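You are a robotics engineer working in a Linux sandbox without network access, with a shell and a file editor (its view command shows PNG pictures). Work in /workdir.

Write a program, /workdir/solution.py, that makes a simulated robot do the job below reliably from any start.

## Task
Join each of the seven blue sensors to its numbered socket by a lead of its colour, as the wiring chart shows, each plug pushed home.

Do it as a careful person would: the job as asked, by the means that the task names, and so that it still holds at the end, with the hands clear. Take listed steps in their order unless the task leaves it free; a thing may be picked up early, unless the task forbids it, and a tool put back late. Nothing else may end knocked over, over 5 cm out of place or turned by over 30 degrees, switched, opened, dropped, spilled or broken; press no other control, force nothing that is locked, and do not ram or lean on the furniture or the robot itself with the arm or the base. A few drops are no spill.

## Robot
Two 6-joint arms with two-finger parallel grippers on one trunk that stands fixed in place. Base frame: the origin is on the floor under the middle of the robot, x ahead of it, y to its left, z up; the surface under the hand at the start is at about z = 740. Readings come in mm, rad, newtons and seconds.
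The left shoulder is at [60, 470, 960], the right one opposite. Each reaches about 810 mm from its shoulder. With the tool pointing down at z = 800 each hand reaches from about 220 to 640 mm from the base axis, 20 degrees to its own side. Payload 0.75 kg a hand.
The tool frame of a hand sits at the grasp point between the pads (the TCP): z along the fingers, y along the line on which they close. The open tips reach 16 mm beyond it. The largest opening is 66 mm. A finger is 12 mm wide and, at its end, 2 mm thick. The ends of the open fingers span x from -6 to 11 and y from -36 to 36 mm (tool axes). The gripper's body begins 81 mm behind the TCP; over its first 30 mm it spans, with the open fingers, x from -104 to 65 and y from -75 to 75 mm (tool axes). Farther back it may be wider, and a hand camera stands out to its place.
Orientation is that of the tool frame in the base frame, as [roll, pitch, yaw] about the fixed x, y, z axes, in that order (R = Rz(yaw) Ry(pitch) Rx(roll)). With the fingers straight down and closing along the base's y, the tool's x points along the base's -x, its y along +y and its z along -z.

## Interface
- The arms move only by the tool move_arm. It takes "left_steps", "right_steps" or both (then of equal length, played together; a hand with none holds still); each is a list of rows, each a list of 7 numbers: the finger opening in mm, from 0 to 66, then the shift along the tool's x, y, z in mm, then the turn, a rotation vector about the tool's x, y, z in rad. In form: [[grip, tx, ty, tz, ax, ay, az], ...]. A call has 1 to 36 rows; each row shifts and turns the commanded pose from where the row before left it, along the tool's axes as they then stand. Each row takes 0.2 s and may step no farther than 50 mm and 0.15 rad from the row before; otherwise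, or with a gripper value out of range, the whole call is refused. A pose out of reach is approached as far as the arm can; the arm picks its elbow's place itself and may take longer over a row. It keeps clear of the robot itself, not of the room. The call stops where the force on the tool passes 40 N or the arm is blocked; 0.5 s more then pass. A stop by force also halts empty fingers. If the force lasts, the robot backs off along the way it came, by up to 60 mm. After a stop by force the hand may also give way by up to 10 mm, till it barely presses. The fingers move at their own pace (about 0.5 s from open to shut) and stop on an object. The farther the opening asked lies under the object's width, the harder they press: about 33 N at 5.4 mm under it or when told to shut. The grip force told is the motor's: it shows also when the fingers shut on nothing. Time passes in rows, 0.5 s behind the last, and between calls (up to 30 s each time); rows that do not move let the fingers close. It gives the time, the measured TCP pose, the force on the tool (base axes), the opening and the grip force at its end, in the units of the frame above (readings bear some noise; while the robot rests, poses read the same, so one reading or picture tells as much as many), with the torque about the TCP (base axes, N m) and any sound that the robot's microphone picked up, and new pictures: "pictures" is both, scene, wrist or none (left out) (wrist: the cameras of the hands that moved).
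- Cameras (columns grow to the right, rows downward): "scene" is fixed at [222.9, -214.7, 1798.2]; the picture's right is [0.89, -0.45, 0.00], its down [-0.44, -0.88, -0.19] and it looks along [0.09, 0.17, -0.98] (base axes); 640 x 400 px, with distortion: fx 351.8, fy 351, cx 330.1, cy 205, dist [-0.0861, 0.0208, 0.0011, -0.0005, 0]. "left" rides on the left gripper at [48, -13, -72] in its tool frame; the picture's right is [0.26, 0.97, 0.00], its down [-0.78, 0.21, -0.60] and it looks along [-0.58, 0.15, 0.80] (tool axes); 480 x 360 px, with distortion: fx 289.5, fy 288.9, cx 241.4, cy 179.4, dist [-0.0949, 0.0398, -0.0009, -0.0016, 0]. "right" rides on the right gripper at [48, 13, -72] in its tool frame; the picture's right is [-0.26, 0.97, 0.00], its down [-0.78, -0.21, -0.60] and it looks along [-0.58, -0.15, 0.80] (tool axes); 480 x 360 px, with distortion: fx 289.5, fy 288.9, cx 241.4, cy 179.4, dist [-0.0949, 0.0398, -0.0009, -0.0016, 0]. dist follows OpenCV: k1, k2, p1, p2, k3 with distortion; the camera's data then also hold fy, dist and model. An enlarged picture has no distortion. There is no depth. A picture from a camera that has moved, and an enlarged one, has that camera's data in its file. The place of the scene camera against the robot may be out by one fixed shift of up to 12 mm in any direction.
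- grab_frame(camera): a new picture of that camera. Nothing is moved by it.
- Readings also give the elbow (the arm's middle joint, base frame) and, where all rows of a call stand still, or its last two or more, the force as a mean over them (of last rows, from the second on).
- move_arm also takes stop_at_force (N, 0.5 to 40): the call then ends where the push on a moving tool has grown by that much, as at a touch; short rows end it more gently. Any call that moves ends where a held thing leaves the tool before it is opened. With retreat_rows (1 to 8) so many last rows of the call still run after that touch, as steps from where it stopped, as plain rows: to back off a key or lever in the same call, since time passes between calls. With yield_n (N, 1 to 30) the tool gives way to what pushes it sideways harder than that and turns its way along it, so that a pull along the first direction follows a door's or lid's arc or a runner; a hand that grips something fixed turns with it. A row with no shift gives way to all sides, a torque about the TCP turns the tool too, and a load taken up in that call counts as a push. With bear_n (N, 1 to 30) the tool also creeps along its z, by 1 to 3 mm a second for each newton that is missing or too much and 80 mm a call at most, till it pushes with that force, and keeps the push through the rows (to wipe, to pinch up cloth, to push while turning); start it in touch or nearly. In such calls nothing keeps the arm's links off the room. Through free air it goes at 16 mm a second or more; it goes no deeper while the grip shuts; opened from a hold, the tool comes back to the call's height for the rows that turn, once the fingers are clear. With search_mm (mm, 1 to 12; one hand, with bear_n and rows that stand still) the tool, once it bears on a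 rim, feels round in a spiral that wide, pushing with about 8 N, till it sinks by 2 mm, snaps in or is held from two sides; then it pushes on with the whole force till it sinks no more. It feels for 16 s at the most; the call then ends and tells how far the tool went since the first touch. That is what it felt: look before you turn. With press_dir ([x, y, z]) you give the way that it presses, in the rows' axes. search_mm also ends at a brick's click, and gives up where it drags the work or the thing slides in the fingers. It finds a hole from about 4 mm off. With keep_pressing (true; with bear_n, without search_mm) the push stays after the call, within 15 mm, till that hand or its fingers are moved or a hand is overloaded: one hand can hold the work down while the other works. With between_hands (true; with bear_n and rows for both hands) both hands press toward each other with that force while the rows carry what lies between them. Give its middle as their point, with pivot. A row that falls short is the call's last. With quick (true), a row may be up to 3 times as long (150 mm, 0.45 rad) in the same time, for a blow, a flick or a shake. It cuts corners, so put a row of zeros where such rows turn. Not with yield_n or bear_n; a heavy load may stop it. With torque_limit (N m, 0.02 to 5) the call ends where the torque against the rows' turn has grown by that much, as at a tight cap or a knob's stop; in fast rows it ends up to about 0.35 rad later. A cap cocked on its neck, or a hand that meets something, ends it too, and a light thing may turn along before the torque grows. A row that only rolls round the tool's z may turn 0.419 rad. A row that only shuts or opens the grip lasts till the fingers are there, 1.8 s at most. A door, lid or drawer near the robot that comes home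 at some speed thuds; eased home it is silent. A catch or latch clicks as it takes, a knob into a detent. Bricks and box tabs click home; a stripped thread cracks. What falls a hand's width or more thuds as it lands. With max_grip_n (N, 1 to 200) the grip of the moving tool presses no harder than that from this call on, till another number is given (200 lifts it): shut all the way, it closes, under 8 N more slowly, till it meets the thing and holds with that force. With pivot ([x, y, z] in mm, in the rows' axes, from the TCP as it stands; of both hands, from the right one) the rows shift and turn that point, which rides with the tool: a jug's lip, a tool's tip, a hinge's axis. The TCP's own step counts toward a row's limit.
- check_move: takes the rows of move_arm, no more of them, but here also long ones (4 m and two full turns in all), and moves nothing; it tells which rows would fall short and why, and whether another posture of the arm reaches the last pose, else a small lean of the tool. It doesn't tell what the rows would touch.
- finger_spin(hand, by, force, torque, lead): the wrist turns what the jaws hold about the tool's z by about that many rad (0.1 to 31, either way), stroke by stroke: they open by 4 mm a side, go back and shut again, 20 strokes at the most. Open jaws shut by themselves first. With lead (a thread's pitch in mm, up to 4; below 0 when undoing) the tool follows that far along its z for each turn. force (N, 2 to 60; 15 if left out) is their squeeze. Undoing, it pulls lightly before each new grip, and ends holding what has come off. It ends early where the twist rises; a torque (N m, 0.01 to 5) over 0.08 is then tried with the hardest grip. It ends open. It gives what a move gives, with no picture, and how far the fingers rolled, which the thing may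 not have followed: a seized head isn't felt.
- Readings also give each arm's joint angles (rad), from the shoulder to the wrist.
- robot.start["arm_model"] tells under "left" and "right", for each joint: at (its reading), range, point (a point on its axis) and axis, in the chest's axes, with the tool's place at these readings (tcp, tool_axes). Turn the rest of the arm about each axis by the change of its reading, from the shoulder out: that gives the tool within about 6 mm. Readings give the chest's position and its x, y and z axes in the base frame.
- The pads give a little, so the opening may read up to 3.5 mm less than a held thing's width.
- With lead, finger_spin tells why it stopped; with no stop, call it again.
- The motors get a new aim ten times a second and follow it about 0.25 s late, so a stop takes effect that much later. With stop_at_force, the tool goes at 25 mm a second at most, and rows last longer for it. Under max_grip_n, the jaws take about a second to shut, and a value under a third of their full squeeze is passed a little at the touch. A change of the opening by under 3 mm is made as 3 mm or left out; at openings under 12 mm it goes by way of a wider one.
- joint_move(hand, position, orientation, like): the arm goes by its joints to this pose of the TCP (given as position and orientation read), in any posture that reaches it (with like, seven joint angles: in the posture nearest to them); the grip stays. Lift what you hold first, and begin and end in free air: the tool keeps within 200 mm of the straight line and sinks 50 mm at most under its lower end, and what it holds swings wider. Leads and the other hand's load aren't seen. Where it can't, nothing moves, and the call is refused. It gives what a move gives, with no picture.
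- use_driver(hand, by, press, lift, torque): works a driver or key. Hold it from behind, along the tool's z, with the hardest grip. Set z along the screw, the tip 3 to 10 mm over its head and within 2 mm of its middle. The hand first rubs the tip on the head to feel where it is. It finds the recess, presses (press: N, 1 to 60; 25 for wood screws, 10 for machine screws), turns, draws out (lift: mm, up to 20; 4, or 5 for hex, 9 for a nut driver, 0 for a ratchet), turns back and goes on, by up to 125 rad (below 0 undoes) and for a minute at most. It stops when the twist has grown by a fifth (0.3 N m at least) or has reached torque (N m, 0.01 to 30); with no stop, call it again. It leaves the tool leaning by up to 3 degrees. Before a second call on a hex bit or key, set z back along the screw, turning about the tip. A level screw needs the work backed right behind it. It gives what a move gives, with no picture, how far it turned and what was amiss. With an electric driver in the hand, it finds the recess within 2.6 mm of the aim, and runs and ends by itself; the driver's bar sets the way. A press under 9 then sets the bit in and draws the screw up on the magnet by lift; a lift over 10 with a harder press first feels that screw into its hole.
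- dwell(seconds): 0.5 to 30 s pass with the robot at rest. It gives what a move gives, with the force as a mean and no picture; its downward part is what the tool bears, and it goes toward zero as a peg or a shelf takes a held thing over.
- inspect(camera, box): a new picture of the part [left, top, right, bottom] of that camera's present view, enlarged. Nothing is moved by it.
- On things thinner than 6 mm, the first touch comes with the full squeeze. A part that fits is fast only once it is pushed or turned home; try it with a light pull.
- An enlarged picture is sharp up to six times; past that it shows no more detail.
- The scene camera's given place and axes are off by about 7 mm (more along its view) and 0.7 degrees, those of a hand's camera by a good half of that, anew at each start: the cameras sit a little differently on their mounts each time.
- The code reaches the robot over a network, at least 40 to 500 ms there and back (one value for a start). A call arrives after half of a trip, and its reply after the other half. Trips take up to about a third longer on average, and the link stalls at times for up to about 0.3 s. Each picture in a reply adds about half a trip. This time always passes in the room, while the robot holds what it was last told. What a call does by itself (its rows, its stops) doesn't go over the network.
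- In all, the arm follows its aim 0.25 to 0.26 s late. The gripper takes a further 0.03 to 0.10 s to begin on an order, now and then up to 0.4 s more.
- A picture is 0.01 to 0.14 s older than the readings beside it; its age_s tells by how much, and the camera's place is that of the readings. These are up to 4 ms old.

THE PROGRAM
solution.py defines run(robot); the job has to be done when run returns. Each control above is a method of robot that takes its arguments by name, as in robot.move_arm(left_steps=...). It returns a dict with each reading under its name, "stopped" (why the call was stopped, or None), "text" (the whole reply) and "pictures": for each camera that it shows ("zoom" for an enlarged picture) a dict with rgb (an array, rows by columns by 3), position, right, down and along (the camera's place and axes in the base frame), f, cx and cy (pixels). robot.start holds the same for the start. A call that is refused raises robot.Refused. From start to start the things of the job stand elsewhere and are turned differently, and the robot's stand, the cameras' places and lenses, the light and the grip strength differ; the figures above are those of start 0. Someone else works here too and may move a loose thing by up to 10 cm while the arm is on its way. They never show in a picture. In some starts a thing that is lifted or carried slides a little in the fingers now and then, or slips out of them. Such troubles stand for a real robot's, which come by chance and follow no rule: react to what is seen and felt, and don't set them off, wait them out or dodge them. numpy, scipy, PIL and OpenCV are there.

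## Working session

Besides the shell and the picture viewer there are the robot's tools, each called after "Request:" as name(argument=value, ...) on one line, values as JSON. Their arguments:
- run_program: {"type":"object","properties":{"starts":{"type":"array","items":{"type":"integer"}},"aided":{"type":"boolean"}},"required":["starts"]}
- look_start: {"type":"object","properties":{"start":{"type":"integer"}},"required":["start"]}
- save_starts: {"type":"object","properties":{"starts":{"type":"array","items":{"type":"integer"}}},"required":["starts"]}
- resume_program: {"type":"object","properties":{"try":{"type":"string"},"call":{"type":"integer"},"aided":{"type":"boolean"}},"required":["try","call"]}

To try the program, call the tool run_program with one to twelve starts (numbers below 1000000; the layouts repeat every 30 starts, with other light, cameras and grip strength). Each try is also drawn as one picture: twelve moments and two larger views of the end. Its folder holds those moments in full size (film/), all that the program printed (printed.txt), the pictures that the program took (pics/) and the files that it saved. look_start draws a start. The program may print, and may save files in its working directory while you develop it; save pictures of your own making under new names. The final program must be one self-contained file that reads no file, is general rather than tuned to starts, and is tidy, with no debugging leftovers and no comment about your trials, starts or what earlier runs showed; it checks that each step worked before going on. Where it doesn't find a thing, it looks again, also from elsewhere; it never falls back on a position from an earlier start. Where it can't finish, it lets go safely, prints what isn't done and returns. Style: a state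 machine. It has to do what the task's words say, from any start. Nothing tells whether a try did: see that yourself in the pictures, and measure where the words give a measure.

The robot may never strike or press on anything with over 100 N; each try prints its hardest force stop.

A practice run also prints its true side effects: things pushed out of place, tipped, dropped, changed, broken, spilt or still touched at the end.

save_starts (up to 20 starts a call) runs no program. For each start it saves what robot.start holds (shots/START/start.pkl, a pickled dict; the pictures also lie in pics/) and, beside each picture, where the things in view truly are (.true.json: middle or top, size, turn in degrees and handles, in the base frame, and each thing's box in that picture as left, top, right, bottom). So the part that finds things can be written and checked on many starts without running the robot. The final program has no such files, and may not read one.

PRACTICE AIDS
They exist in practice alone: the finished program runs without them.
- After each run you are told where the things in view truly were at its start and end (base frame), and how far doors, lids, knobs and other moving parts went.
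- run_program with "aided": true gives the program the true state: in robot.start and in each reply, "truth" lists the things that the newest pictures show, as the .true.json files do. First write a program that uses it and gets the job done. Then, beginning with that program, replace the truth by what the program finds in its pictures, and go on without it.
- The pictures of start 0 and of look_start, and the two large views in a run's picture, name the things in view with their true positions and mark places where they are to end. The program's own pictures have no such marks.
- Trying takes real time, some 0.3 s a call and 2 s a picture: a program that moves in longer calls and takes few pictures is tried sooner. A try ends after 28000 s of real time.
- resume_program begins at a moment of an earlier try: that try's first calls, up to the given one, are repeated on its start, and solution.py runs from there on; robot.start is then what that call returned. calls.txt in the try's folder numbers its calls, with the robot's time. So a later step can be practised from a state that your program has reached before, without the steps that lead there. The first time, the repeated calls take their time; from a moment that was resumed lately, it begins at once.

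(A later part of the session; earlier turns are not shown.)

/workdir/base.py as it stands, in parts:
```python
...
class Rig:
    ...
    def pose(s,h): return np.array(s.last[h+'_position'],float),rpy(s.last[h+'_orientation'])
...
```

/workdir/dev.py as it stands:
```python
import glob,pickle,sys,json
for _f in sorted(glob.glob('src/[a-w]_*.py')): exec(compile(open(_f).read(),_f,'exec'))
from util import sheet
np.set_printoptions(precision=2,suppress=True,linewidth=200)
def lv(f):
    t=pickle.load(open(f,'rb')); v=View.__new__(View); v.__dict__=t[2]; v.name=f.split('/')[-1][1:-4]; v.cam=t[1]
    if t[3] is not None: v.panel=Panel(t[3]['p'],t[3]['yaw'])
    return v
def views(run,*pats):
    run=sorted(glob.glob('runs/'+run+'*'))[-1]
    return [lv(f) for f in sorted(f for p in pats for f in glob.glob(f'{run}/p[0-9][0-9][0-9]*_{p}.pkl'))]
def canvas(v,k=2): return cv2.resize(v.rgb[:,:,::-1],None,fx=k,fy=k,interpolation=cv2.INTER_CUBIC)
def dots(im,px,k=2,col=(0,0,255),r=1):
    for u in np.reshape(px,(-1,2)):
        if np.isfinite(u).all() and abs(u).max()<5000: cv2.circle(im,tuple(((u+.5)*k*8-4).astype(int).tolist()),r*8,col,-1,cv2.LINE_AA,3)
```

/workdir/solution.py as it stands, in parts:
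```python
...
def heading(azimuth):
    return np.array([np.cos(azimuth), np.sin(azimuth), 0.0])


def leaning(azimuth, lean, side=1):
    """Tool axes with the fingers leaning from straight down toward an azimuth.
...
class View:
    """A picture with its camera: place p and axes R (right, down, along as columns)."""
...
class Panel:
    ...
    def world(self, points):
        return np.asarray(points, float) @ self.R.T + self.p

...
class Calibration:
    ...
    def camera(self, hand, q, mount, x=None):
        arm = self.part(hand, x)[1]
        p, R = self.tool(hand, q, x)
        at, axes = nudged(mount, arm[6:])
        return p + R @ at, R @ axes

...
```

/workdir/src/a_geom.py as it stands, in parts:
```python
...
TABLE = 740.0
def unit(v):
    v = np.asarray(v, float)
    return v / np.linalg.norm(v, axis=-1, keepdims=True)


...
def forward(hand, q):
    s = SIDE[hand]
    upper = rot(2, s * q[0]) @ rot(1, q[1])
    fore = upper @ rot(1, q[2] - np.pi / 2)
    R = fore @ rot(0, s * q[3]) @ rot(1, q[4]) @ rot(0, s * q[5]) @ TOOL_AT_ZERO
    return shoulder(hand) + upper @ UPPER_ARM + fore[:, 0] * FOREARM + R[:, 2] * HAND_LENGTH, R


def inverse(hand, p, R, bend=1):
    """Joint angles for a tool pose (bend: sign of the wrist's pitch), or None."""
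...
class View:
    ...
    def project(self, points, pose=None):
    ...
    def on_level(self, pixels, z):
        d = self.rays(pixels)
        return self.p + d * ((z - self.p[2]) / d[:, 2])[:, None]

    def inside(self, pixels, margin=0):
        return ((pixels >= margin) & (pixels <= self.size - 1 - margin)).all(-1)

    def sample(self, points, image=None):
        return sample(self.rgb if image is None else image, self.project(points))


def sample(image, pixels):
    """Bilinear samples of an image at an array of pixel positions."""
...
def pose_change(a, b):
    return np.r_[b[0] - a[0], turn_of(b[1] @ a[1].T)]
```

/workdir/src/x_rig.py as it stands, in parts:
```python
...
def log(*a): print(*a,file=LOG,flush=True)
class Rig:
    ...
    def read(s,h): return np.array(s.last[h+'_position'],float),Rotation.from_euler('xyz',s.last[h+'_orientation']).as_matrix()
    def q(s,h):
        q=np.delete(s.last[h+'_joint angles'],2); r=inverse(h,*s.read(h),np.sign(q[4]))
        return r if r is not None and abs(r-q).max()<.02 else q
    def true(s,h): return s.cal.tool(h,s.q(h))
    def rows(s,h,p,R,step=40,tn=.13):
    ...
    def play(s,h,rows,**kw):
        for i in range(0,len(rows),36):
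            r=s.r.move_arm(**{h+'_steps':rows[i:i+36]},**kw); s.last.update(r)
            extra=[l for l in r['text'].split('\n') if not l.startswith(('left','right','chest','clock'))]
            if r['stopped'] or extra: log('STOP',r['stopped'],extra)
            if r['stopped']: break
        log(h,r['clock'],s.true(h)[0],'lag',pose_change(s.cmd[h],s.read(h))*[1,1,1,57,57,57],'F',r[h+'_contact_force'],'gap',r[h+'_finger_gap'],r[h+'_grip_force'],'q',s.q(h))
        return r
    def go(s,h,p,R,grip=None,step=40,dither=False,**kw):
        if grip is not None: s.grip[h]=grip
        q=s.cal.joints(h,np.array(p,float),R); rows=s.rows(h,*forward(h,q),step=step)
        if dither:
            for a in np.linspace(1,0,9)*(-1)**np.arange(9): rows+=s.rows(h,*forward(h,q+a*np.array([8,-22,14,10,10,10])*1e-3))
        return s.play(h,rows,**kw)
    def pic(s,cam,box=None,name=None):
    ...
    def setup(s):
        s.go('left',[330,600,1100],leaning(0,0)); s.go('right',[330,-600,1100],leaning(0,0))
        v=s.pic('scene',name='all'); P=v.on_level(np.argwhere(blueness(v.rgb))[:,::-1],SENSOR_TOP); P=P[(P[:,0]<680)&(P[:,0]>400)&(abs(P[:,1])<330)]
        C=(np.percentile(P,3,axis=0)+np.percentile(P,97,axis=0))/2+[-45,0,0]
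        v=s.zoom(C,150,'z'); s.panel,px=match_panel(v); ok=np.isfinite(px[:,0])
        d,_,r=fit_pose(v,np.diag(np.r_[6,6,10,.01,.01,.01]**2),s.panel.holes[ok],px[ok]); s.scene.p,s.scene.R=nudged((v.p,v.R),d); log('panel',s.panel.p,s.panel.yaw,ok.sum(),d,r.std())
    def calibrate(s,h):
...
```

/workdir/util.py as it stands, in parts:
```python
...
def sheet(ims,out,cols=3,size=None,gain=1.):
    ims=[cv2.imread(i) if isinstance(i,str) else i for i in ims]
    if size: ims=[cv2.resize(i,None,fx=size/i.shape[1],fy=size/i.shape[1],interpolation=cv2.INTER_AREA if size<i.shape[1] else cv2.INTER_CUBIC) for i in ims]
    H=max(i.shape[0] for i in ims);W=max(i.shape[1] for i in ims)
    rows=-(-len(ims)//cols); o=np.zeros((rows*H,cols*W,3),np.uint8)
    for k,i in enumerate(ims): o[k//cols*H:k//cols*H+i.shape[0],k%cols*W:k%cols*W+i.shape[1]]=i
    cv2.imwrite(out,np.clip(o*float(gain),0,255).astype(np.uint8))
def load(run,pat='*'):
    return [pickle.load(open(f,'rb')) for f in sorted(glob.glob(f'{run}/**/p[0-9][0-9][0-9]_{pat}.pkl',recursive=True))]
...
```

View /workdir/v/a.png

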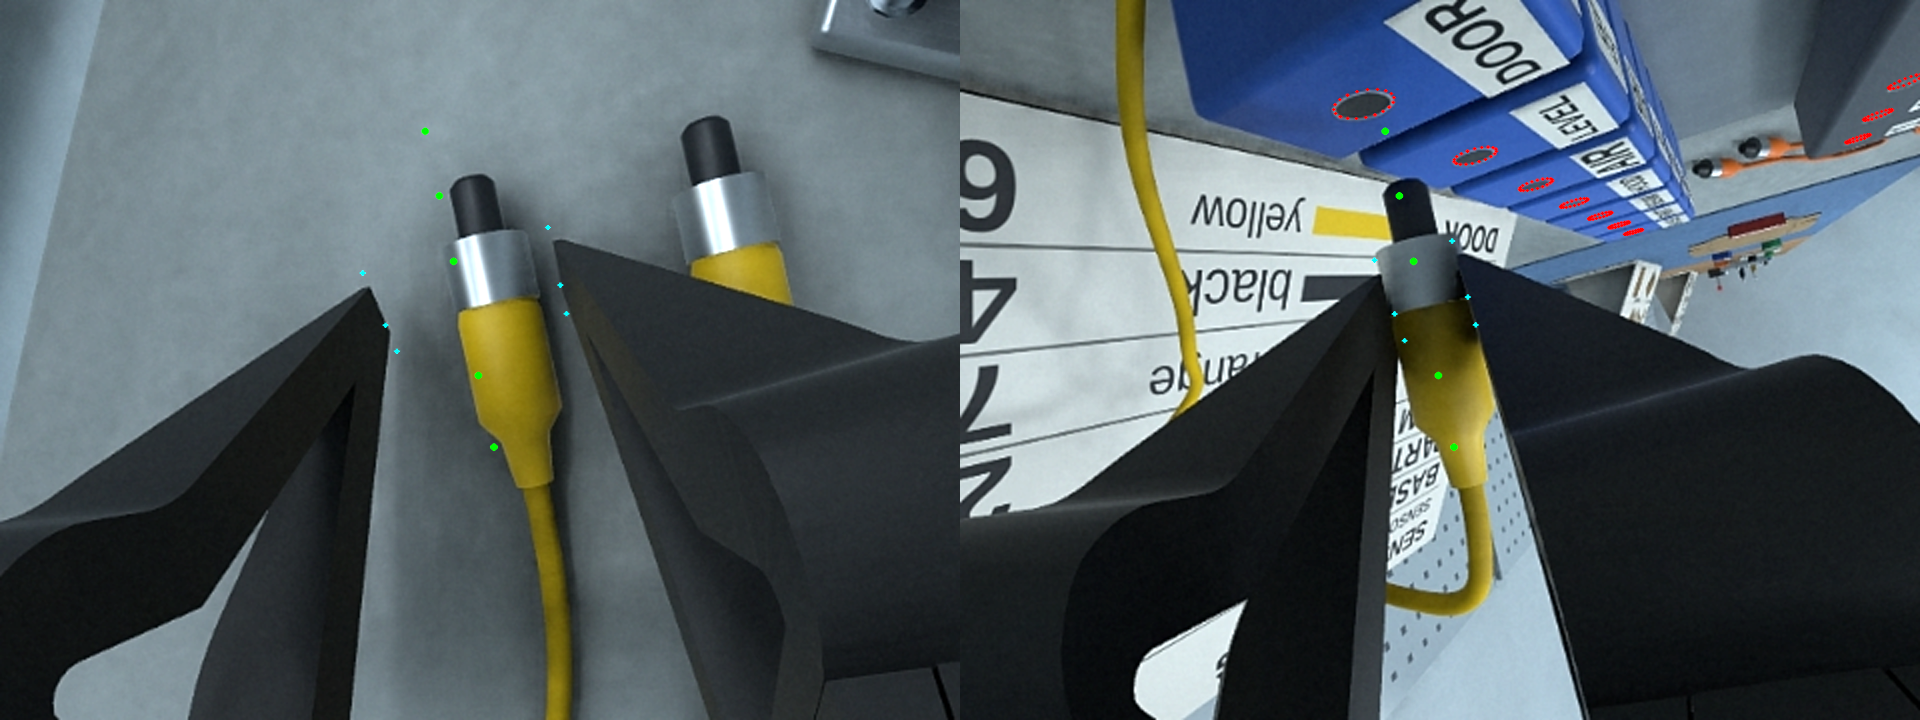

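```bash
cd /workdir; cat > src/c_plug.py <<'E'


# ---------------------------------------------------------------- plugs

COLOURS = ("yellow", "orange", "black")
# A plug's outline: (distance from its tip, radius) of tip, nut, body, shoulder and sleeve.
TIP_END, NUT_END, BODY_END, PLUG_END = 11.0, 22.0, 41.0, 53.0
OUTLINE = (((1.3, 3.9), (TIP_END, 3.9)), ((TIP_END, 7.5), (NUT_END, 7.5)),
           ((NUT_END, 7.2), (BODY_END, 7.2)), ((BODY_END, 7.2), (44.5, 4.2)),
           ((44.5, 4.2), (PLUG_END, 3.1)))
PLUG_LEVEL = TABLE + 7.4


def ramp(x, low, high):
    return np.clip((x - low) / (high - low), 0, 1).astype(np.float32)


def colour_maps(rgb, light):
    """How much each pixel looks like each lead colour; light is the bench's colour."""
    r, g, b = np.moveaxis(rgb.astype(np.float32) / np.float32(light), -1, 0)
    warm = ramp((r - b) / (r + 0.12), 0.3, 0.55)
    hue = ramp((g - b) / np.maximum(r - b, 0.02), 0.38, 0.56)
    dark = ramp(np.maximum(np.maximum(r, g), b * 0.9), 0.62, 0.42) * (1 - warm)
    return {"yellow": warm * hue, "orange": warm * (1 - hue), "black": dark}


def plug_stencils(angle, scale):
    """Weights for the parts of a plug that points along angle, about the middle of its nut."""
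    n = int(np.ceil(40 * scale))
    v, u = np.mgrid[-n:n + 1, -n:n + 1] / scale
    s = 16.5 - (u * np.cos(angle) + v * np.sin(angle))
    t = abs(v * np.cos(angle) - u * np.sin(angle))
    edge = 0.5 / scale

    def part(s0, s1, t0, t1):
        w = ramp(s, s0 - edge, s0 + edge) * ramp(s, s1 + edge, s1 - edge)
        w = w * ramp(t, t0 - edge, t0 + edge) * ramp(t, t1 + edge, t1 - edge)
        return w / w.sum()

    return {"tip": part(1.5, 9.5, -9, 3), "nut": part(13, 20, -9, 4.5),
            "body": 0.8 * part(24, 40, -9, 6) + 0.2 * part(42, 52, -9, 2.6),
            "round tip": 0.7 * part(0, 8, 5.5, 8.5) + 0.3 * part(-5, -2, -9, 4),
            "round body": 0.5 * part(24, 40, 9, 11.5) + 0.5 * part(46, 53, 5.5, 9)}


def plug_scores(maps, colour, angle, scale, flanked=False):
    """For each pixel, how well a plug with its nut there fits (at most 1)."""
    k = plug_stencils(angle, scale)

    def mean(name, part):
        return cv2.filter2D(maps[name], -1, k[part], borderType=cv2.BORDER_REPLICATE)

    tip = mean("black", "tip") - (0.3 if flanked else 0.6) * mean("black", "round tip")
    body = mean(colour, "body") - (0.2 if flanked else 0.6) * mean(colour, "round body")
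    nut = 1 - (0.7 if colour == "black" else 1) * mean(colour, "nut")
    return np.cbrt(np.maximum(tip, 0.02) * np.maximum(body, 0) ** 1.2 * np.maximum(nut, 0) ** 0.8)


class Plug:
    """A plug's tip and the unit vector from there to its cable."""

    def __init__(self, colour, tip, axis, score=0.0):
        self.colour, self.tip, self.axis, self.score = colour, np.array(tip, float), unit(axis), score

    def at(self, s):
        return self.tip + np.multiply.outer(s, self.axis)

    def seen_from(self, pose):
        return Plug(self.colour, (self.tip - pose[0]) @ pose[1], self.axis @ pose[1], self.score)

    def carried(self, pose):
        return Plug(self.colour, pose[0] + pose[1] @ self.tip, pose[1] @ self.axis, self.score)


def search_plug(view, guess, light, reach, swing, normal=None, flanked=False):
    """The best match within reach (mm) and swing (rad) of the guess, in the plane through its
    axis that has this normal (else that faces the camera)."""
    nut = guess.at(16.5)
    side = unit(np.cross(view.p - nut if normal is None else normal, guess.axis))
    n = int(reach + 40)
    v, u = np.mgrid[-n:n + 1, -n:n + 1].astype(float)
    points = nut + u[..., None] * -guess.axis + v[..., None] * side
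    pixels = view.project(points)
    maps = colour_maps(sample(cv2.GaussianBlur(view.rgb, (0, 0), 0.8), pixels), light)
    near = (1 - 0.1 * (np.hypot(u, v) / reach) ** 2) * (np.hypot(u, v) <= reach) * view.inside(pixels, 3)
    best = Plug(guess.colour, guess.tip, guess.axis)
    for angle in np.linspace(-swing, swing, 2 * int(np.ceil(swing / 0.08)) + 1):
        scores = plug_scores(maps, guess.colour, angle, 1.0, flanked) * near
        k = np.unravel_index(scores.argmax(), scores.shape)
        if scores[k] > best.score:
            axis = np.cos(angle) * guess.axis - np.sin(angle) * side
            best = Plug(guess.colour, points[k] - 16.5 * axis, axis, float(scores[k]))
    return best


def plug_edges(plug, eye):
    """Points on the edges that the plug shows to the eye, with outward directions and parts."""
    a, w = plug.axis, eye - plug.tip
    level = w @ a
    distance = np.linalg.norm(w - level * a)
    front = (w - level * a) / distance
    side = np.cross(a, front)
    points, outward, parts = [], [], []
    for part, ((s0, r0), (s1, r1)) in enumerate(OUTLINE):
        t = np.linspace(0, 1, (7, 7, 11, 4, 6)[part] + 2)[1:-1]
        s, r, slope = s0 + t * (s1 - s0), r0 + t * (r1 - r0), (r1 - r0) / (s1 - s0)
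        cos = np.clip((r + slope * (level - s)) / distance, -0.95, 0.95)
        for sign in (-1, 1):
            radial = cos[:, None] * front + sign * np.sqrt(1 - cos ** 2)[:, None] * side
            points.append(plug.at(s) + r[:, None] * radial)
            outward.append(unit(radial - slope * a))
            parts += [part] * len(t)
    rings = ((0.0, 2.8, 0.7, np.sign(level), 5), (TIP_END, 7.5 if level > TIP_END else 3.9, 0.45, 1, 7),
             (NUT_END, 7.4, 0.9, 1, 11))
    for part, (s, r, span, near, count) in enumerate(rings, 5):
        t = np.linspace(-span, span, count)
        points.append(plug.at(s) + r * (near * np.cos(t)[:, None] * front + np.sin(t)[:, None] * side))
        outward.append(np.tile(-a, (count, 1)))
        parts += [part] * count
    return np.vstack(points), np.vstack(outward), np.array(parts)


def edge_offsets(strength, offsets):
    """Sub-sample place and height of each row's strongest peak."""
    k = 1 + strength[:, 1:-1].argmax(1)
    rows = np.arange(len(k))
    a, b, c = strength[rows, k - 1], strength[rows, k], strength[rows, k + 1]
    shift = np.clip(0.5 * (a - c) / np.minimum(a - 2 * b + c, -1e-6), -0.5, 0.5)
    return offsets[k] + shift * (offsets[1] - offsets[0]), np.where((b >= a) & (b >= c), b, 0)


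def fit_plug(view, start, prior, spread, swing):
    """Refines a plug's pose on the picture's edges. The prior pose holds it with these spreads
    (mm, a number or a matrix; rad). The score becomes the share of edge points that fit."""
    image = np.sqrt(cv2.GaussianBlur(view.rgb.astype(np.float32), (0, 0), 0.7) + 4)
    sideways = unit(np.cross(prior.axis, view.p - prior.tip))
    tilts = np.stack([sideways, np.cross(prior.axis, sideways)])
    middle = prior.at(25.0)

    def plug_of(x):
        axis = unit(prior.axis + x[3:] @ tilts)
        return Plug(prior.colour, middle + x[:3] - 25.0 * axis, axis)

    x = np.r_[start.at(25.0) - middle, tilts @ start.axis / (start.axis @ prior.axis)]
    info = np.zeros((5, 5))
    info[:3, :3] = np.linalg.inv(spread if np.ndim(spread) else np.eye(3) * spread ** 2)
    info[3:, 3:] = np.eye(2) / swing ** 2
    per_mm = view.f[0] / np.linalg.norm(middle - view.p)
    steps = np.diag([0.01] * 3 + [3e-4] * 2)
    for reach in (2.5, 2.0, 1.2, 0.8, 0.6):
        points, outward, parts = plug_edges(plug_of(x), view.p)
        pixels = view.project(points)
        normals = unit(view.project(points + 0.05 * outward) - pixels)
        span = max(reach * per_mm, 2.0)
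        offsets = np.arange(-span, span + 0.1, 0.5)
        line = pixels[:, None] + offsets[:, None] * normals[:, None]
        step = sample(image, line + 0.7 * normals[:, None]) - sample(image, line - 0.7 * normals[:, None])
        strength = np.linalg.norm(step, axis=2)
        dark_inside = np.isin(parts, (0, 5)) | (np.isin(parts, (2, 3, 4, 7)) & (prior.colour == "black"))
        strength[dark_inside] = np.maximum(step[dark_inside].sum(2), 0) / 3 ** 0.5
        strength[parts == 6] = np.maximum(-step[parts == 6].sum(2), 0) / 3 ** 0.5
        if prior.colour != "black":
            coloured = np.isin(parts, (2, 3, 4, 7))
            strength[coloured] = np.maximum(step[coloured] @ np.float32([-0.8, 0, 0.8]), 0)
        found, height = edge_offsets(strength * (1 - 0.3 * (offsets / span) ** 2), offsets)
        targets = pixels + found[:, None] * normals
        trust = ramp(height, 0.35, 1.2) * view.inside(pixels, 3) * np.where(parts == 1, 0.3, 1)

        def residual(y):
            return ((view.project(plug_edges(plug_of(y), view.p)[0]) - targets) * normals).sum(1) / per_mm

        for _ in range(3):
            r = residual(x)
            J = np.stack([(residual(x + s) - r) / s.sum() for s in steps], 1)
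            w = trust / (1 + (r / (0.35 * reach)) ** 2) ** 2 / 0.15 ** 2
            x = x - np.linalg.solve(info + J.T @ (J * w[:, None]), info @ x + J.T @ (w * r))
    plug = plug_of(x)
    r = residual(x)
    plug.score = float(((abs(r) < max(0.3, 0.8 / per_mm)) & (trust > 0.1))[parts != 1].mean())
    return plug
E
cat >> dev.py <<'E'
def drawplug(im,v,p,k=2,col=(0,0,255)): dots(im,v.project(plug_edges(p,v.p)[0]),k,col)
E
cat > t1.py <<'E'
exec(open('dev.py').read())
V=views('009','ins','pre','held'); ims=[]
light=np.median(V[0].rgb[:100].reshape(-1,3),0); print(light)
for v in V[:6]:
    im=canvas(v,3)
    p,R=V[1].tool if v is V[0] else v.tool; d=R@[np.cos(.611),0,np.sin(.611)]; g=Plug('yellow',p+R@[2.5,0,8]+31.5*d,-d)
    t=time.time(); s=search_plug(v,g,light,15,.3,flanked=True); t1=time.time(); f=fit_plug(v,s,s,5.,.2); h=f.seen_from(v.tool)
    print(round(s.score,2),round(f.score,2),f.tip,f.axis,h.tip,h.axis,t1-t,time.time()-t1)
    drawplug(im,v,f,3); ims.append(im[220:820,570:870])
sheet(ims,'v/a.png',6,gain=1.4)
E
python3 t1.py
```

```text
[ 92. 105. 110.]
0.91 0.95 [ 330.65 -300.22  743.56] [ 0.46 -0.89 -0.04] [ 1.81  3.53 50.99] [-0.84 -0.01 -0.55] 0.5053591728210449 0.17260265350341797
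0.9 0.97 [ 330.65 -300.09  743.93] [ 0.46 -0.89 -0.03] [18.33  4.87 26.25] [-0.83 -0.01 -0.56] 0.4762747287750244 0.1421794891357422
0.91 0.97 [ 326.95 -301.95  744.31] [ 0.46 -0.89 -0.04] [19.05  0.16 26.09] [-0.84 -0.01 -0.55] 0.463545560836792 0.13618707656860352
0.9 0.99 [ 323.83 -302.82  838.67] [ 0.46 -0.89 -0.05] [19.11  0.21 25.99] [-0.84 -0.01 -0.55] 0.4536445140838623 0.16327953338623047
0.96 0.95 [ 534.57 -220.27  804.48] [0.02 0.01 1.  ] [18.87  0.27 26.21] [-0.83  0.   -0.56] 0.45448756217956543 0.14514780044555664
0.85 0.81 [ 536.2  -221.63  791.58] [-0.11 -0.36  0.93] [10.54  0.69 30.84] [-0.58 -0.02 -0.82] 0.44591498374938965 0.1508469581604004
```

View /workdir/v/a.png

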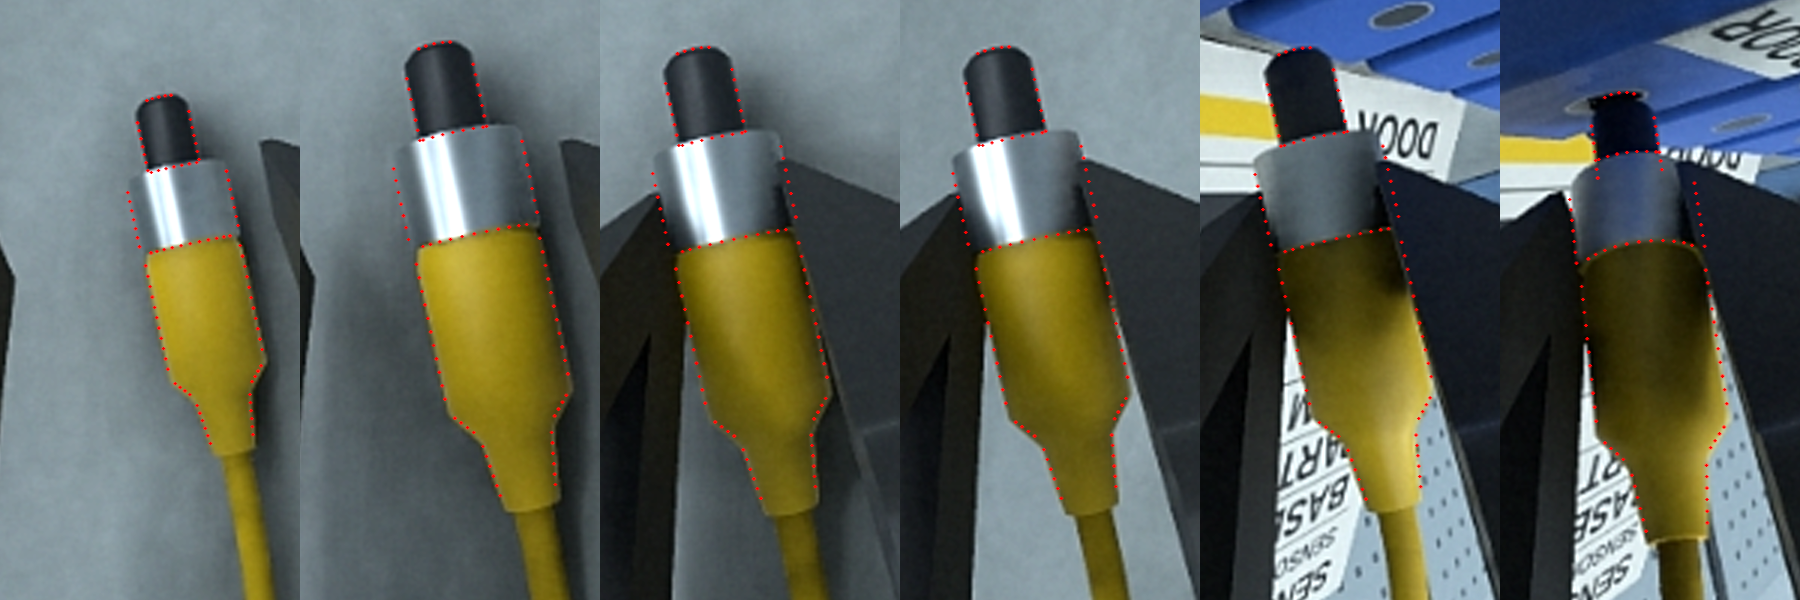

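```bash
cd /workdir; python3 - <<'E'
s=open('src/x_rig.py').read()
s=s.replace("        return r\n    def go","        s.hist.append((h,s.cmd[h],s.read(h),s.q(h),r[h+'_contact_force'],r[h+'_wrist_torque'],s.true(h),r['stopped'])); pickle.dump(s.hist,open('hist.pkl','wb'))\n        return r\n    def go").replace("s.n=0;","s.n=0; s.hist=[];")
s+='''    def zoomhand(s,h,P,k,name):
        v=View(s.r.start['pictures'][h]); u,w=v.project(P,s.cal.camera(h,s.q(h),s.mount[h])); W,H=v.size/k/2
        u=np.clip(u,W,v.size[0]-W); w=np.clip(w,H,v.size[1]-H)
        return s.pic(h,[u-W,w-H,u+W,w+H],name)
'''
open('src/x_rig.py','w').write(s)
E
cat > e6.py <<'E'
def run(robot):
    g=Rig(robot); g.setup(); h='right'; g.calibrate(h)
    T=[t for t in robot.start['truth']['things'] if t['name'].endswith('plug') and t['centre'][1]<0] if isinstance(robot.start['truth'],dict) else [t for t in robot.start['truth'] if t['name'].endswith('plug') and t['centre'][1]<0]
    for t in (T[1],T[3]):
        c=np.array(t['centre'])+g.cal.x[:3]*[1,1,0]; d=heading(np.radians(t['yaw']+90)); d*=np.sign(d[1]); az=np.arctan2(d[1],d[0]); log(t)
        for daz,a,up in ((0,35,12),(0,35,60),(0,0,25),(-50,0,25),(50,0,25),(0,-25,40)):
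            R=leaning(az+np.pi+np.radians(daz),-np.radians(a)); P=c-R@[8,0,20]+[0,0,up]
            g.go(h,P,R,grip=50); g.zoomhand(h,c,2,'plug'); pickle.dump((t['name'],c,d),open(f't{g.n}.pkl','wb'))
        g.go(h,P+[0,0,60],R)
    P=g.panel.world([-150,-40,0])
    for R in (leaning(np.radians(60),np.radians(35),-1),leaning(0,0),leaning(np.radians(120),np.radians(30))):
        g.go(h,P+[0,0,850],R,grip=20); g.go(h,P+[0,0,775],R)
        for z in (762,755,750,745,740,735,730): g.go(h,P+[0,0,z],R); g.play(h,[[20,0,0,0,0,0,0]]*4)
        for dp in ([6,0,0],[0,6,0],[-6,0,0]): g.go(h,P+[0,0,730]+dp,R); g.play(h,[[20,0,0,0,0,0,0]]*4)
        g.go(h,P+[0,0,850],R)
E
cat src/[abc]_*.py src/x_rig.py e6.py > solution.py
```

```text
(no output)
```

Request:
run_program(starts=[15,18], aided=true)

```text
start 15: the program ran to its end; ended at 160 s after 109 calls; force stops 1, the hardest at 43 N; side effects: none; picture: runs/010_start15/film.png
truly, at the start (base frame, mm): yellow sensor lead middle [339.0, 270.0, 743.0]; yellow plug middle [345.0, 155.0, 747.0], turned 12.0 degrees; yellow plug middle [384.0, 164.0, 747.0], turned -166.0 degrees; yellow sensor lead middle [367.0, -383.0, 743.0]; yellow plug middle [344.0, -269.0, 747.0], turned -180.0 degrees; yellow plug middle [384.0, -268.0, 747.0], turned 2.0 degrees; orange sensor lead middle [417.0, 251.0, 745.0]; orange plug middle [416.0, 137.0, 749.0], turned 53.0 degrees; orange plug middle [458.0, 149.0, 747.0], turned -153.0 degrees; black sensor lead middle [505.0, -500.0, 743.0]; black plug middle [481.0, -386.0, 747.0], turned -179.0 degrees; black plug middle [521.0, -385.0, 747.0], turned 3.0 degrees; orange sensor lead middle [533.0, 251.0, 743.0]; orange plug middle [512.0, 139.0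, 747.0], turned -2.0 degrees; orange plug middle [550.0, 135.0, 747.0], turned -177.0 degrees; black sensor lead middle [678.0, 227.0, 743.0]
truly, at the end (base frame, mm): yellow sensor lead middle [339.0, 270.0, 743.0]; yellow plug middle [345.0, 155.0, 747.0], turned 12.0 degrees; yellow plug middle [384.0, 164.0, 747.0], turned -166.0 degrees; yellow sensor lead middle [367.0, -383.0, 743.0]; yellow plug middle [344.0, -269.0, 747.0], turned -180.0 degrees; yellow plug middle [384.0, -268.0, 747.0], turned 2.0 degrees; orange sensor lead middle [417.0, 251.0, 745.0]; orange plug middle [416.0, 137.0, 749.0], turned 53.0 degrees; orange plug middle [458.0, 149.0, 747.0], turned -153.0 degrees; black sensor lead middle [505.0, -500.0, 743.0]; black plug middle [481.0, -386.0, 747.0], turned -179.0 degrees; black plug middle [521.0, -385.0, 747.0], turned 3.0 degrees; orange sensor lead middle [533.0, 251.0, 743.0]; orange plug middle [512.0, 139.0, 747.0], turned -2.0 degrees; orange plug middle [550.0, 135.0, 747.0], turned -177.0 degrees; black sensor lead middle [678.0, 227.0, 743.0]

start 18: the program ran to its end; ended at 136 s after 109 calls; force stops 0; side effects: none; picture: runs/010_start18/film.png
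truly, at the start (base frame, mm): yellow sensor lead middle [382.0, 247.0, 743.0]; yellow plug middle [336.0, 141.0, 747.0], turned -15.0 degrees; yellow plug middle [375.0, 131.0, 747.0], turned 167.0 degrees; yellow sensor lead middle [374.0, -392.0, 743.0]; yellow plug middle [398.0, -279.0, 747.0], turned 157.0 degrees; yellow plug middle [435.0, -294.0, 747.0], turned -21.0 degrees; orange sensor lead middle [445.0, 304.0, 743.0]; orange plug middle [424.0, 191.0, 747.0], turned -2.0 degrees; orange plug middle [464.0, 190.0, 747.0], turned -180.0 degrees; black sensor lead middle [453.0, -433.0, 743.0]; black plug middle [487.0, -322.0, 747.0], turned 152.0 degrees; black plug middle [523.0, -340.0, 747.0], turned -26.0 degrees; orange sensor lead middle [559.0, 314.0, 743.0]; orange plug middle [507.0, 211.0, 747.0], turned -18.0 degrees; orange plug middle [545.0, 199.0, 747.0], turned 164.0 degrees; black sensor lead middle [660.0, 317.0, 743.0]
truly, at the end (base frame, mm): yellow sensor lead middle [382.0, 247.0, 743.0]; yellow plug middle [336.0, 141.0, 747.0], turned -15.0 degrees; yellow plug middle [375.0, 131.0, 747.0], turned 167.0 degrees; yellow sensor lead middle [374.0, -392.0, 743.0]; yellow plug middle [398.0, -279.0, 747.0], turned 157.0 degrees; yellow plug middle [435.0, -294.0, 747.0], turned -21.0 degrees; orange sensor lead middle [445.0, 304.0, 743.0]; orange plug middle [424.0, 191.0, 747.0], turned -2.0 degrees; orange plug middle [464.0, 190.0, 747.0], turned -180.0 degrees; black sensor lead middle [453.0, -433.0, 743.0]; black plug middle [487.0, -322.0, 747.0], turned 152.0 degrees; black plug middle [523.0, -340.0, 747.0], turned -26.0 degrees; orange sensor lead middle [559.0, 314.0, 743.0]; orange plug middle [507.0, 211.0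, 747.0], turned -18.0 degrees; orange plug middle [545.0, 199.0, 747.0], turned 164.0 degrees; black sensor lead middle [660.0, 317.0, 743.0]
```

```bash
cd /workdir; cat >> dev.py <<'E'
def jac(h,q):
    a=forward(h,q); return np.stack([pose_change(a,forward(h,q+s))/1e-5 for s in 1e-5*np.eye(6)],1)
E
cat > t1.py <<'E'
exec(open('dev.py').read())
for run in ('010_start15','010_start18'):
    H=pickle.load(open(f'runs/{run}/hist.pkl','rb')); X=[];Y=[]
    for i,(h,cmd,rd,q,F,M,tr,st) in enumerate(H):
        if st: print('stopped',i,st); break
        qc=inverse(h,*cmd); J=jac(h,q); J[:3]*=1e-3
        X.append(qc-q); Y.append(-J.T@np.r_[F,M])
        low=min((tr[0]+tr[1]@[x,y,16])[2] for x in(-4,9) for y in(-11,11))
        if low<750 and i%2 and run[-1]=='8': print(i,'low',round(low,1),'F',F,'lag',1e3*X[-1])
    X=np.array(X);Y=np.array(Y)
    for j in range(6): k=np.polyfit(X[:,j],Y[:,j],1); print(j,k,np.std(Y[:,j]-np.polyval(k,X[:,j])).round(3),np.std(X[:,j]).round(4))
    for v in views(run,'plug'):
        n,c,d=pickle.load(open(f'runs/{run}/t{int(v.name[:3])}.pkl','rb')); light=np.median(v.rgb.reshape(-1,3),0)
        g=Plug(n.split()[0],c+25*d,-d); s=search_plug(v,g,light,12,.2); f=fit_plug(v,s,s,5.,.2)
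        print(n,round(s.score,2),round(f.score,2),f.at(25)-c,f.axis,'eye',v.p-f.at(25))
E
python3 t1.py
```

```text
stopped 33 stopped in row 1 (right hand): the force on the tool passed its limit at 43 N (the readings are from after the stop); the commanded pose is now the measured one
0 [7.42 0.03] 0.424 0.0039
1 [106.71   0.27] 1.351 0.0153
2 [150.19  -0.85] 1.313 0.0086
3 [ 6.01 -0.  ] 0.23 0.0203
4 [-52.79  -0.3 ] 1.082 0.006
5 [-1.83  0.01] 0.039 0.017
yellow plug 0.88 0.97 [-0.72  6.73 -1.83] [ 0.01 -1.   -0.01] eye [ 16.25 -18.72 119.83]
yellow plug 0.89 0.97 [-1.15  6.87 -2.8 ] [ 0.01 -1.   -0.02] eye [ 16.05 -23.44 158.18]
yellow plug 0.94 0.92 [-0.42  4.88 -4.51] [ 0.02 -1.    0.03] eye [ 12.12  39.68 125.08]
yellow plug 0.93 1.0 [ 0.42  5.47 -2.63] [ 0.01 -1.   -0.  ] eye [ 42.88  15.52 122.16]
yellow plug 0.89 0.99 [-0.54  4.42 -4.01] [ 0.01 -1.    0.01] eye [-27.95  34.04 123.31]
yellow plug 0.85 0.71 [ 0.16  2.65 -4.26] [ 0.01 -1.   -0.04] eye [  9.67  76.96 114.13]
black plug 0.78 0.96 [-0.01  8.61 -2.43] [ 0.02 -1.   -0.02] eye [ 14.38 -25.72 116.15]
black plug 0.81 0.97 [-0.28  8.51 -3.22] [ 0.02 -1.   -0.02] eye [ 13.69 -23.92 152.48]
black plug 0.9 0.91 [-0.3   6.34 -4.66] [ 0.03 -1.    0.02] eye [  8.91  39.87 117.83]
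black plug 0.86 0.97 [ 0.64  7.2  -2.68] [ 0.02 -1.   -0.01] eye [ 39.16  15.71 110.43]
black plug 0.83 0.97 [-0.09  5.96 -4.34] [ 0.02 -1.   -0.  ] eye [-26.17  34.27 123.07]
black plug 0.84 0.52 [ 0.03  1.16 -6.44] [ 0.02 -1.   -0.05] eye [  8.33  80.44 112.89]
25 low 746.4 F [-0.4, -1.3, 3.3] lag [ 13.74  45.97 -80.8  -51.73 -87.89 177.99]
27 low 740.9 F [-1.7, -1.7, 3.3] lag [ 13.01  45.29 -83.96 -48.62 -86.03 173.53]
29 low 734.2 F [-3.5, -3.2, 4.2] lag [ 12.7   42.88 -85.41 -15.78 -81.65 138.22]
31 low 728.3 F [-3.0, -3.8, 4.1] lag [ 12.74  41.6  -82.1   70.6  -80.35  55.27]
33 low 724.5 F [-2.1, -4.3, 4.9] lag [ 13.19  43.66 -84.76  69.8  -81.71  58.83]
35 low 724.0 F [-6.8, -9.6, 14.3] lag [ 15.08  51.69 -85.69  70.23 -85.81  59.56]
37 low 724.0 F [-13.9, -16.3, 23.5] lag [  8.49  54.49 -89.26  68.34 -86.2   54.79]
39 low 724.2 F [-5.1, -10.9, 14.5] lag [ 26.29  52.07 -86.82  65.23 -90.98  63.71]
41 low 724.3 F [6.0, 5.7, 0.6] lag [ 23.62  38.43 -60.81  94.89 -87.14  18.68]
49 low 745.7 F [0.3, -0.2, 2.4] lag [ -24.35   74.95 -123.19  -14.74   55.62  116.19]
51 low 739.4 F [-2.2, -1.2, 3.3] lag [ -25.24   72.24 -124.25  -12.07   55.99  115.73]
53 low 733.9 F [-2.9, -2.0, 3.5] lag [ -25.55   71.05 -125.28  -12.42   58.21  115.97]
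55 low 729.8 F [-1.6, -1.1, 3.8] lag [ -25.01   72.9  -126.02  -13.03   57.03  119.14]
57 low 725.2 F [-3.5, -3.6, 6.8] lag [ -25.31   73.62 -127.06  -13.34   57.35  119.3 ]
59 low 725.0 F [-7.6, -7.2, 14.6] lag [ -24.99   84.2  -128.4   -15.29   49.46  119.02]
61 low 724.6 F [-13.9, -14.7, 18.2] lag [ -32.83   86.48 -135.6   -19.     42.04  114.73]
63 low 724.6 F [-10.1, -14.1, 19.5] lag [ -16.72   87.13 -136.97  -17.12   42.33  123.53]
65 low 724.7 F [1.2, 1.1, 14.1] lag [ -15.23   78.29 -116.77  -16.78   52.99  124.53]
69 low 750.0 F [-1.7, -1.5, 4.2] lag [-11.52  44.28 -70.95  -3.42 -37.2  128.22]
71 low 742.1 F [-4.6, -3.6, 3.5] lag [-11.38  42.68 -72.89  -3.64 -36.79 126.18]
73 low 737.0 F [-4.4, -4.3, 3.9] lag [-12.12  42.65 -74.26  -5.35 -34.59 125.82]
75 low 732.0 F [-6.5, -4.6, 3.0] lag [-11.55  41.39 -71.39  -0.46 -37.33 121.73]
77 low 726.5 F [-5.6, -5.6, 4.6] lag [-12.34  39.68 -69.67   5.51 -38.95 115.76]
79 low 725.6 F [-10.3, -10.6, 11.8] lag [-11.24  47.64 -68.73   8.32 -45.   112.06]
81 low 725.4 F [-13.2, -15.1, 20.8] lag [ -8.21  55.05 -65.56   8.91 -58.89 103.96]
83 low 725.0 F [-16.3, -17.5, 23.2] lag [-12.88  55.74 -71.8    3.28 -66.66  91.8 ]
85 low 725.0 F [-6.9, -14.8, 23.6] lag [  4.56  52.46 -64.22   9.99 -76.1   90.89]
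87 low 725.4 F [0.1, -5.3, 18.7] lag [  0.38  47.42 -50.08   5.73 -60.29  93.8 ]
0 [13.84  0.02] 0.6 0.0156
1 [41.25 -0.04] 2.208 0.0339
2 [-0.37 -0.87] 1.936 0.054
3 [0.39 0.06] 0.23 0.0591
4 [-1.99 -1.04] 1.487 0.0546
5 [-0.02 -0.  ] 0.081 0.656
yellow plug 0.14 0.09 [-15.44  -1.26  -1.01] [-0.64 -0.77 -0.06] eye [ 23.56 -16.57 113.52]
yellow plug 0.11 0.04 [-13.97   6.52   1.23] [-0.52 -0.85  0.02] eye [ 20.48 -24.87 149.75]
yellow plug 0.18 0.23 [-17.97  -2.09   0.35] [-0.49 -0.87 -0.02] eye [ 42.06  36.55 114.24]
yellow plug 0.57 0.47 [-12.24  -2.12   3.49] [-0.52 -0.83 -0.22] eye [ 54.42  10.74 110.21]
yellow plug 0.1 0.01 [-11.31  -2.1   -2.63] [-0.49 -0.87 -0.04] eye [ -3.91  43.65 117.68]
yellow plug 0.38 0.14 [-13.81  -1.11   0.84] [-0.53 -0.85 -0.  ] eye [ 41.51  69.04 104.08]
black plug 0.19 0.24 [-16.97  -0.15  -3.3 ] [-0.6  -0.65 -0.47] eye [ 28.84  -6.97 111.6 ]
black plug 0.18 0.23 [-12.6    2.15   0.49] [-0.67 -0.74 -0.09] eye [ 24.04  -9.07 145.07]
black plug 0.22 0.15 [-14.16  -1.16  -1.36] [-0.66 -0.74 -0.08] eye [ 42.9   49.19 116.19]
black plug 0.71 0.35 [-18.51  -5.24  -9.41] [-0.36 -0.89  0.27] eye [ 68.35  21.41 121.94]
black plug 0.14 0.22 [-8.82 10.   -3.59] [-0.55 -0.82 -0.15] eye [  2.5  45.2 119.5]
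black plug 0.46 0.15 [-12.49  -2.02  -1.96] [-0.67 -0.74 -0.06] eye [ 52.9   79.67 106.9 ]
```

```bash
cd /workdir; sed 's/  */ /g' runs/010_start18/log.txt | sed -n '3,16p' | cut -c1-190; echo; sed 's/  */ /g' runs/010_start15/log.txt | grep -n -B9 -A1 STOP | cut -c1-170 | head -24
cat > t1.py <<'E'
exec(open('dev.py').read())
ims=[]
for v in views('010_start15','plug')[0:7:6]:
    n,c,d=pickle.load(open(f'runs/010_start15/t{int(v.name[:3])}.pkl','rb')); light=np.median(v.rgb.reshape(-1,3),0)
    g=Plug(n.split()[0],c+25*d,-d); s=search_plug(v,g,light,12,.2); f=fit_plug(v,s,s,5.,.2)
    P=v.on_level(v.project(f.at(np.array([0,50.]))),747.4); a=unit(P[1]-P[0]); side=unit(np.cross(v.p-P[0],a))
    S,T=np.meshgrid(np.arange(-5,60,.04),np.arange(-9,9,.04)); im=v.sample(P[0]+S[...,None]*a+T[...,None]*side)[:,:,::-1].copy()
    im[100::125,::4]=(0,0,160); im[::4,::125]=(0,0,160); ims.append(im); print((v.p-P[0])@a)
sheet(ims,'v/a.png',1,gain=1.5)
E
python3 t1.py
```

```text
panel [531.58 -59.82 0. ] 0.0025870876981842527 12 [ 0.77 -1.56 -4.1 0. -0. 0. ] 0.058231586986332025
right 9.8 [ 459.3 -73.6 1014.9] lag [-2.8 1.66 4.24 0.3 0.1 0.3 ] F [-9.5, -9.0, -4.0] gap 65.9 0.1 q [ 0.8 0.84 0.39 -0.04 1.83 0.52]
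cal 12 [ 3.54 -5.35 -21.5 -4.2 2.79 -2.75] 0.08004172858200036 chi 12.666932022926467
right 11.8 [488.42 -93.26 933.2 ] lag [ 1.33 0.91 -9.05 -0.52 0.8 -0.07] F [14.2, 13.2, 1.6] gap 65.9 0.0 q [ 0.73 0.68 0.92 0.04 1.3 -0.1 ]
no match
right 14.2 [ 524.14 -154.83 921.83] lag [-0.26 -0.76 -0.56 -0.15 0.12 -0.25] F [-11.8, -4.7, -2.2] gap 65.9 0.1 q [ 0.47 0.6 1.14 0.44 1.14 -1.26]
no match
right 18.0 [451.48 -34.16 895.15] lag [-0.43 -0.65 1.7 0.05 0.4 0.21] F [-7.4, -12.1, 0.0] gap 65.9 0.0 q [ 1.01 0.76 0.97 -0.5 1.2 1.37]
no match
right 20.6 [ 465.66 -110.94 857.66] lag [ 1.03 1.06 -9.24 -0.89 0.76 0.05] F [7.5, 7.2, -3.9] gap 65.9 0.1 q [ 0.74 0.42 1.79 -0.11 0.16 0.13]
no match
[ 3.76 -1.53 -2.37 0. 0.01 -0.16 0. 0. 0. 0. 0. 0. 0. 0. 0. 0. 0. 0. -0.13 1.05 1.19 -1.23 2.67 1.91 0.15 -0.24 4.64 0.04 0.08 0.03]
{'name': 'yellow plug', 'centre': [435.0, -294.0, 747.0], 'size': [15.0, 15.0, 51.0], 'yaw': -21.0, 'tilt': 90, 'foot_top_z': [740.0, 755.0]}
right 25.7 [ 436.91 -308.49 775.7 ] lag [ 4.43 3.94 5.16 0.5 -1.09 0.6 ] F [2.4, 0.6, 2.3] gap 50.0 0.0 q [0.16 0.45 2.14 1.33 0.5 0.88]

35-right 68.2 [ 365.04 -137.16 767.55] lag [ 0.88 2.85 5.55 0.49 -0.47 -0.04] F [-1.3, -0.7, 3.0] gap 20.1 0.2 q [0.73 0.52 2.09 1.87 0.22 0.92]
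36-right 69.1 [ 363.67 -138.08 759.49] lag [-0.58 1.82 4.4 0.2 -0.14 0.2 ] F [-3.2, -0.7, 3.9] gap 20.1 0.1 q [0.73 0.54 2.09 1.92 0.23 0.86]
37-right 70.8 [ 363.77 -137.98 759.39] lag [-0.48 1.92 4.3 0.22 -0.1 0.12] F [-1.9, -1.5, 3.8] gap 20.1 0.0 q [0.73 0.54 2.09 1.92 0.23 0.87]
38-right 71.8 [ 362.92 -138.78 754.26] lag [-1.37 1.08 4.15 0.05 -0. 0.25] F [-3.1, -3.2, 4.5] gap 20.1 0.1 q [0.73 0.56 2.09 1.97 0.23 0.82]
39-right 73.5 [ 363.21 -138.5 754.25] lag [-1.07 1.38 4.15 0.05 -0. 0.13] F [-2.8, -1.8, 4.9] gap 20.1 0.0 q [0.73 0.56 2.09 1.97 0.23 0.82]
40-right 74.4 [ 363.7 -138.69 751.84] lag [-0.64 1.16 6.71 0.15 -0.17 0.34] F [-7.4, -8.3, 13.6] gap 20.2 0.9 q [0.73 0.57 2.09 2.01 0.24 0.77]
41-right 76.0 [ 363.85 -138.63 751.81] lag [-0.44 1.26 6.71 0.26 -0.22 0.22] F [-7.4, -8.2, 12.7] gap 20.2 0.7 q [0.73 0.57 2.09 2.02 0.24 0.76]
42-right 77.1 [ 365.79 -138.09 751.84] lag [ 1.5 1.86 11.79 0.65 -1.02 0.66] F [-15.3, -17.9, 27.1] gap 20.7 2.4 q [0.73 0.57 2.09 2.08 0.25 0.69]
43-right 78.7 [ 365.95 -137.92 751.71] lag [ 1.7 2.06 11.69 0.79 -0.98 0.44] F [-13.4, -15.1, 23.5] gap 20.7 2.0 q [0.73 0.57 2.09 2.09 0.25 0.68]
44:STOP stopped in row 1 (right hand): the force on the tool passed its limit at 43 N (the readings are from after the stop); the commanded pose is now the measured one [
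45-right 79.8 [ 366.09 -137.27 751.66] lag [ 1.76 2.67 16.57 0.94 -1.08 0.36] F [-4.6, -2.5, 4.9] gap 20.4 1.3 q [0.73 0.57 2.09 2.11 0.25 0.66]
46:STOP None ['stops so far: 1, the hardest at 43 N']
47-right 81.4 [ 365.97 -137.17 751.75] lag [ 1.66 2.77 16.67 0.91 -1.16 0.41] F [-1.9, -2.9, 2.9] gap 20.2 0.4 q [0.73 0.57 2.09 2.12 0.25 0.66]
48:STOP None ['stops so far: 1, the hardest at 43 N']
49-right 82.4 [ 367.2 -137.09 751.64] lag [ 2.92 2.89 21.57 0.93 -1.69 0.45] F [-6.8, -7.0, 12.1] gap 20.2 0.8 q [0.73 0.57 2.09 2.16 0.25 0.61]
50:STOP None ['stops so far: 1, the hardest at 43 N']
51-right 84.0 [ 367.23 -136.97 751.56] lag [ 2.92 2.99 21.47 0.97 -1.61 0.46] F [-6.3, -7.1, 12.8] gap 20.2 0.7 q [0.73 0.57 2.09 2.15 0.26 0.62]
52:STOP None ['stops so far: 1, the hardest at 43 N']
53-right 85.0 [ 367.63 -136.77 751.57] lag [-2.66 3.13 21.52 0.87 -1.45 0.83] F [-15.6, -13.2, 17.6] gap 20.7 1.5 q [0.73 0.57 2.08 2.11 0.26 0.66]
54:STOP None ['stops so far: 1, the hardest at 43 N']
55-right 86.5 [ 367.96 -136.57 751.57] lag [-2.36 3.33 21.52 0.97 -1.5 0.94] F [-15.1, -11.8, 17.4] gap 20.7 2.0 q [0.73 0.58 2.08 2.11 0.26 0.66]
56:STOP None ['stops so far: 1, the hardest at 43 N']
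57-right 87.5 [ 368.76 -136.38 751.58] lag [ 4.51 -2.36 21.52 1.05 -1.45 0.08] F [-11.0, -16.1, 17.9] gap 20.6 1.4 q [0.73 0.58 2.08 2.14 0.25 0.64]
58:STOP None ['stops so far: 1, the hardest at 43 N']
43.197007518888505
50.03660432453797
```

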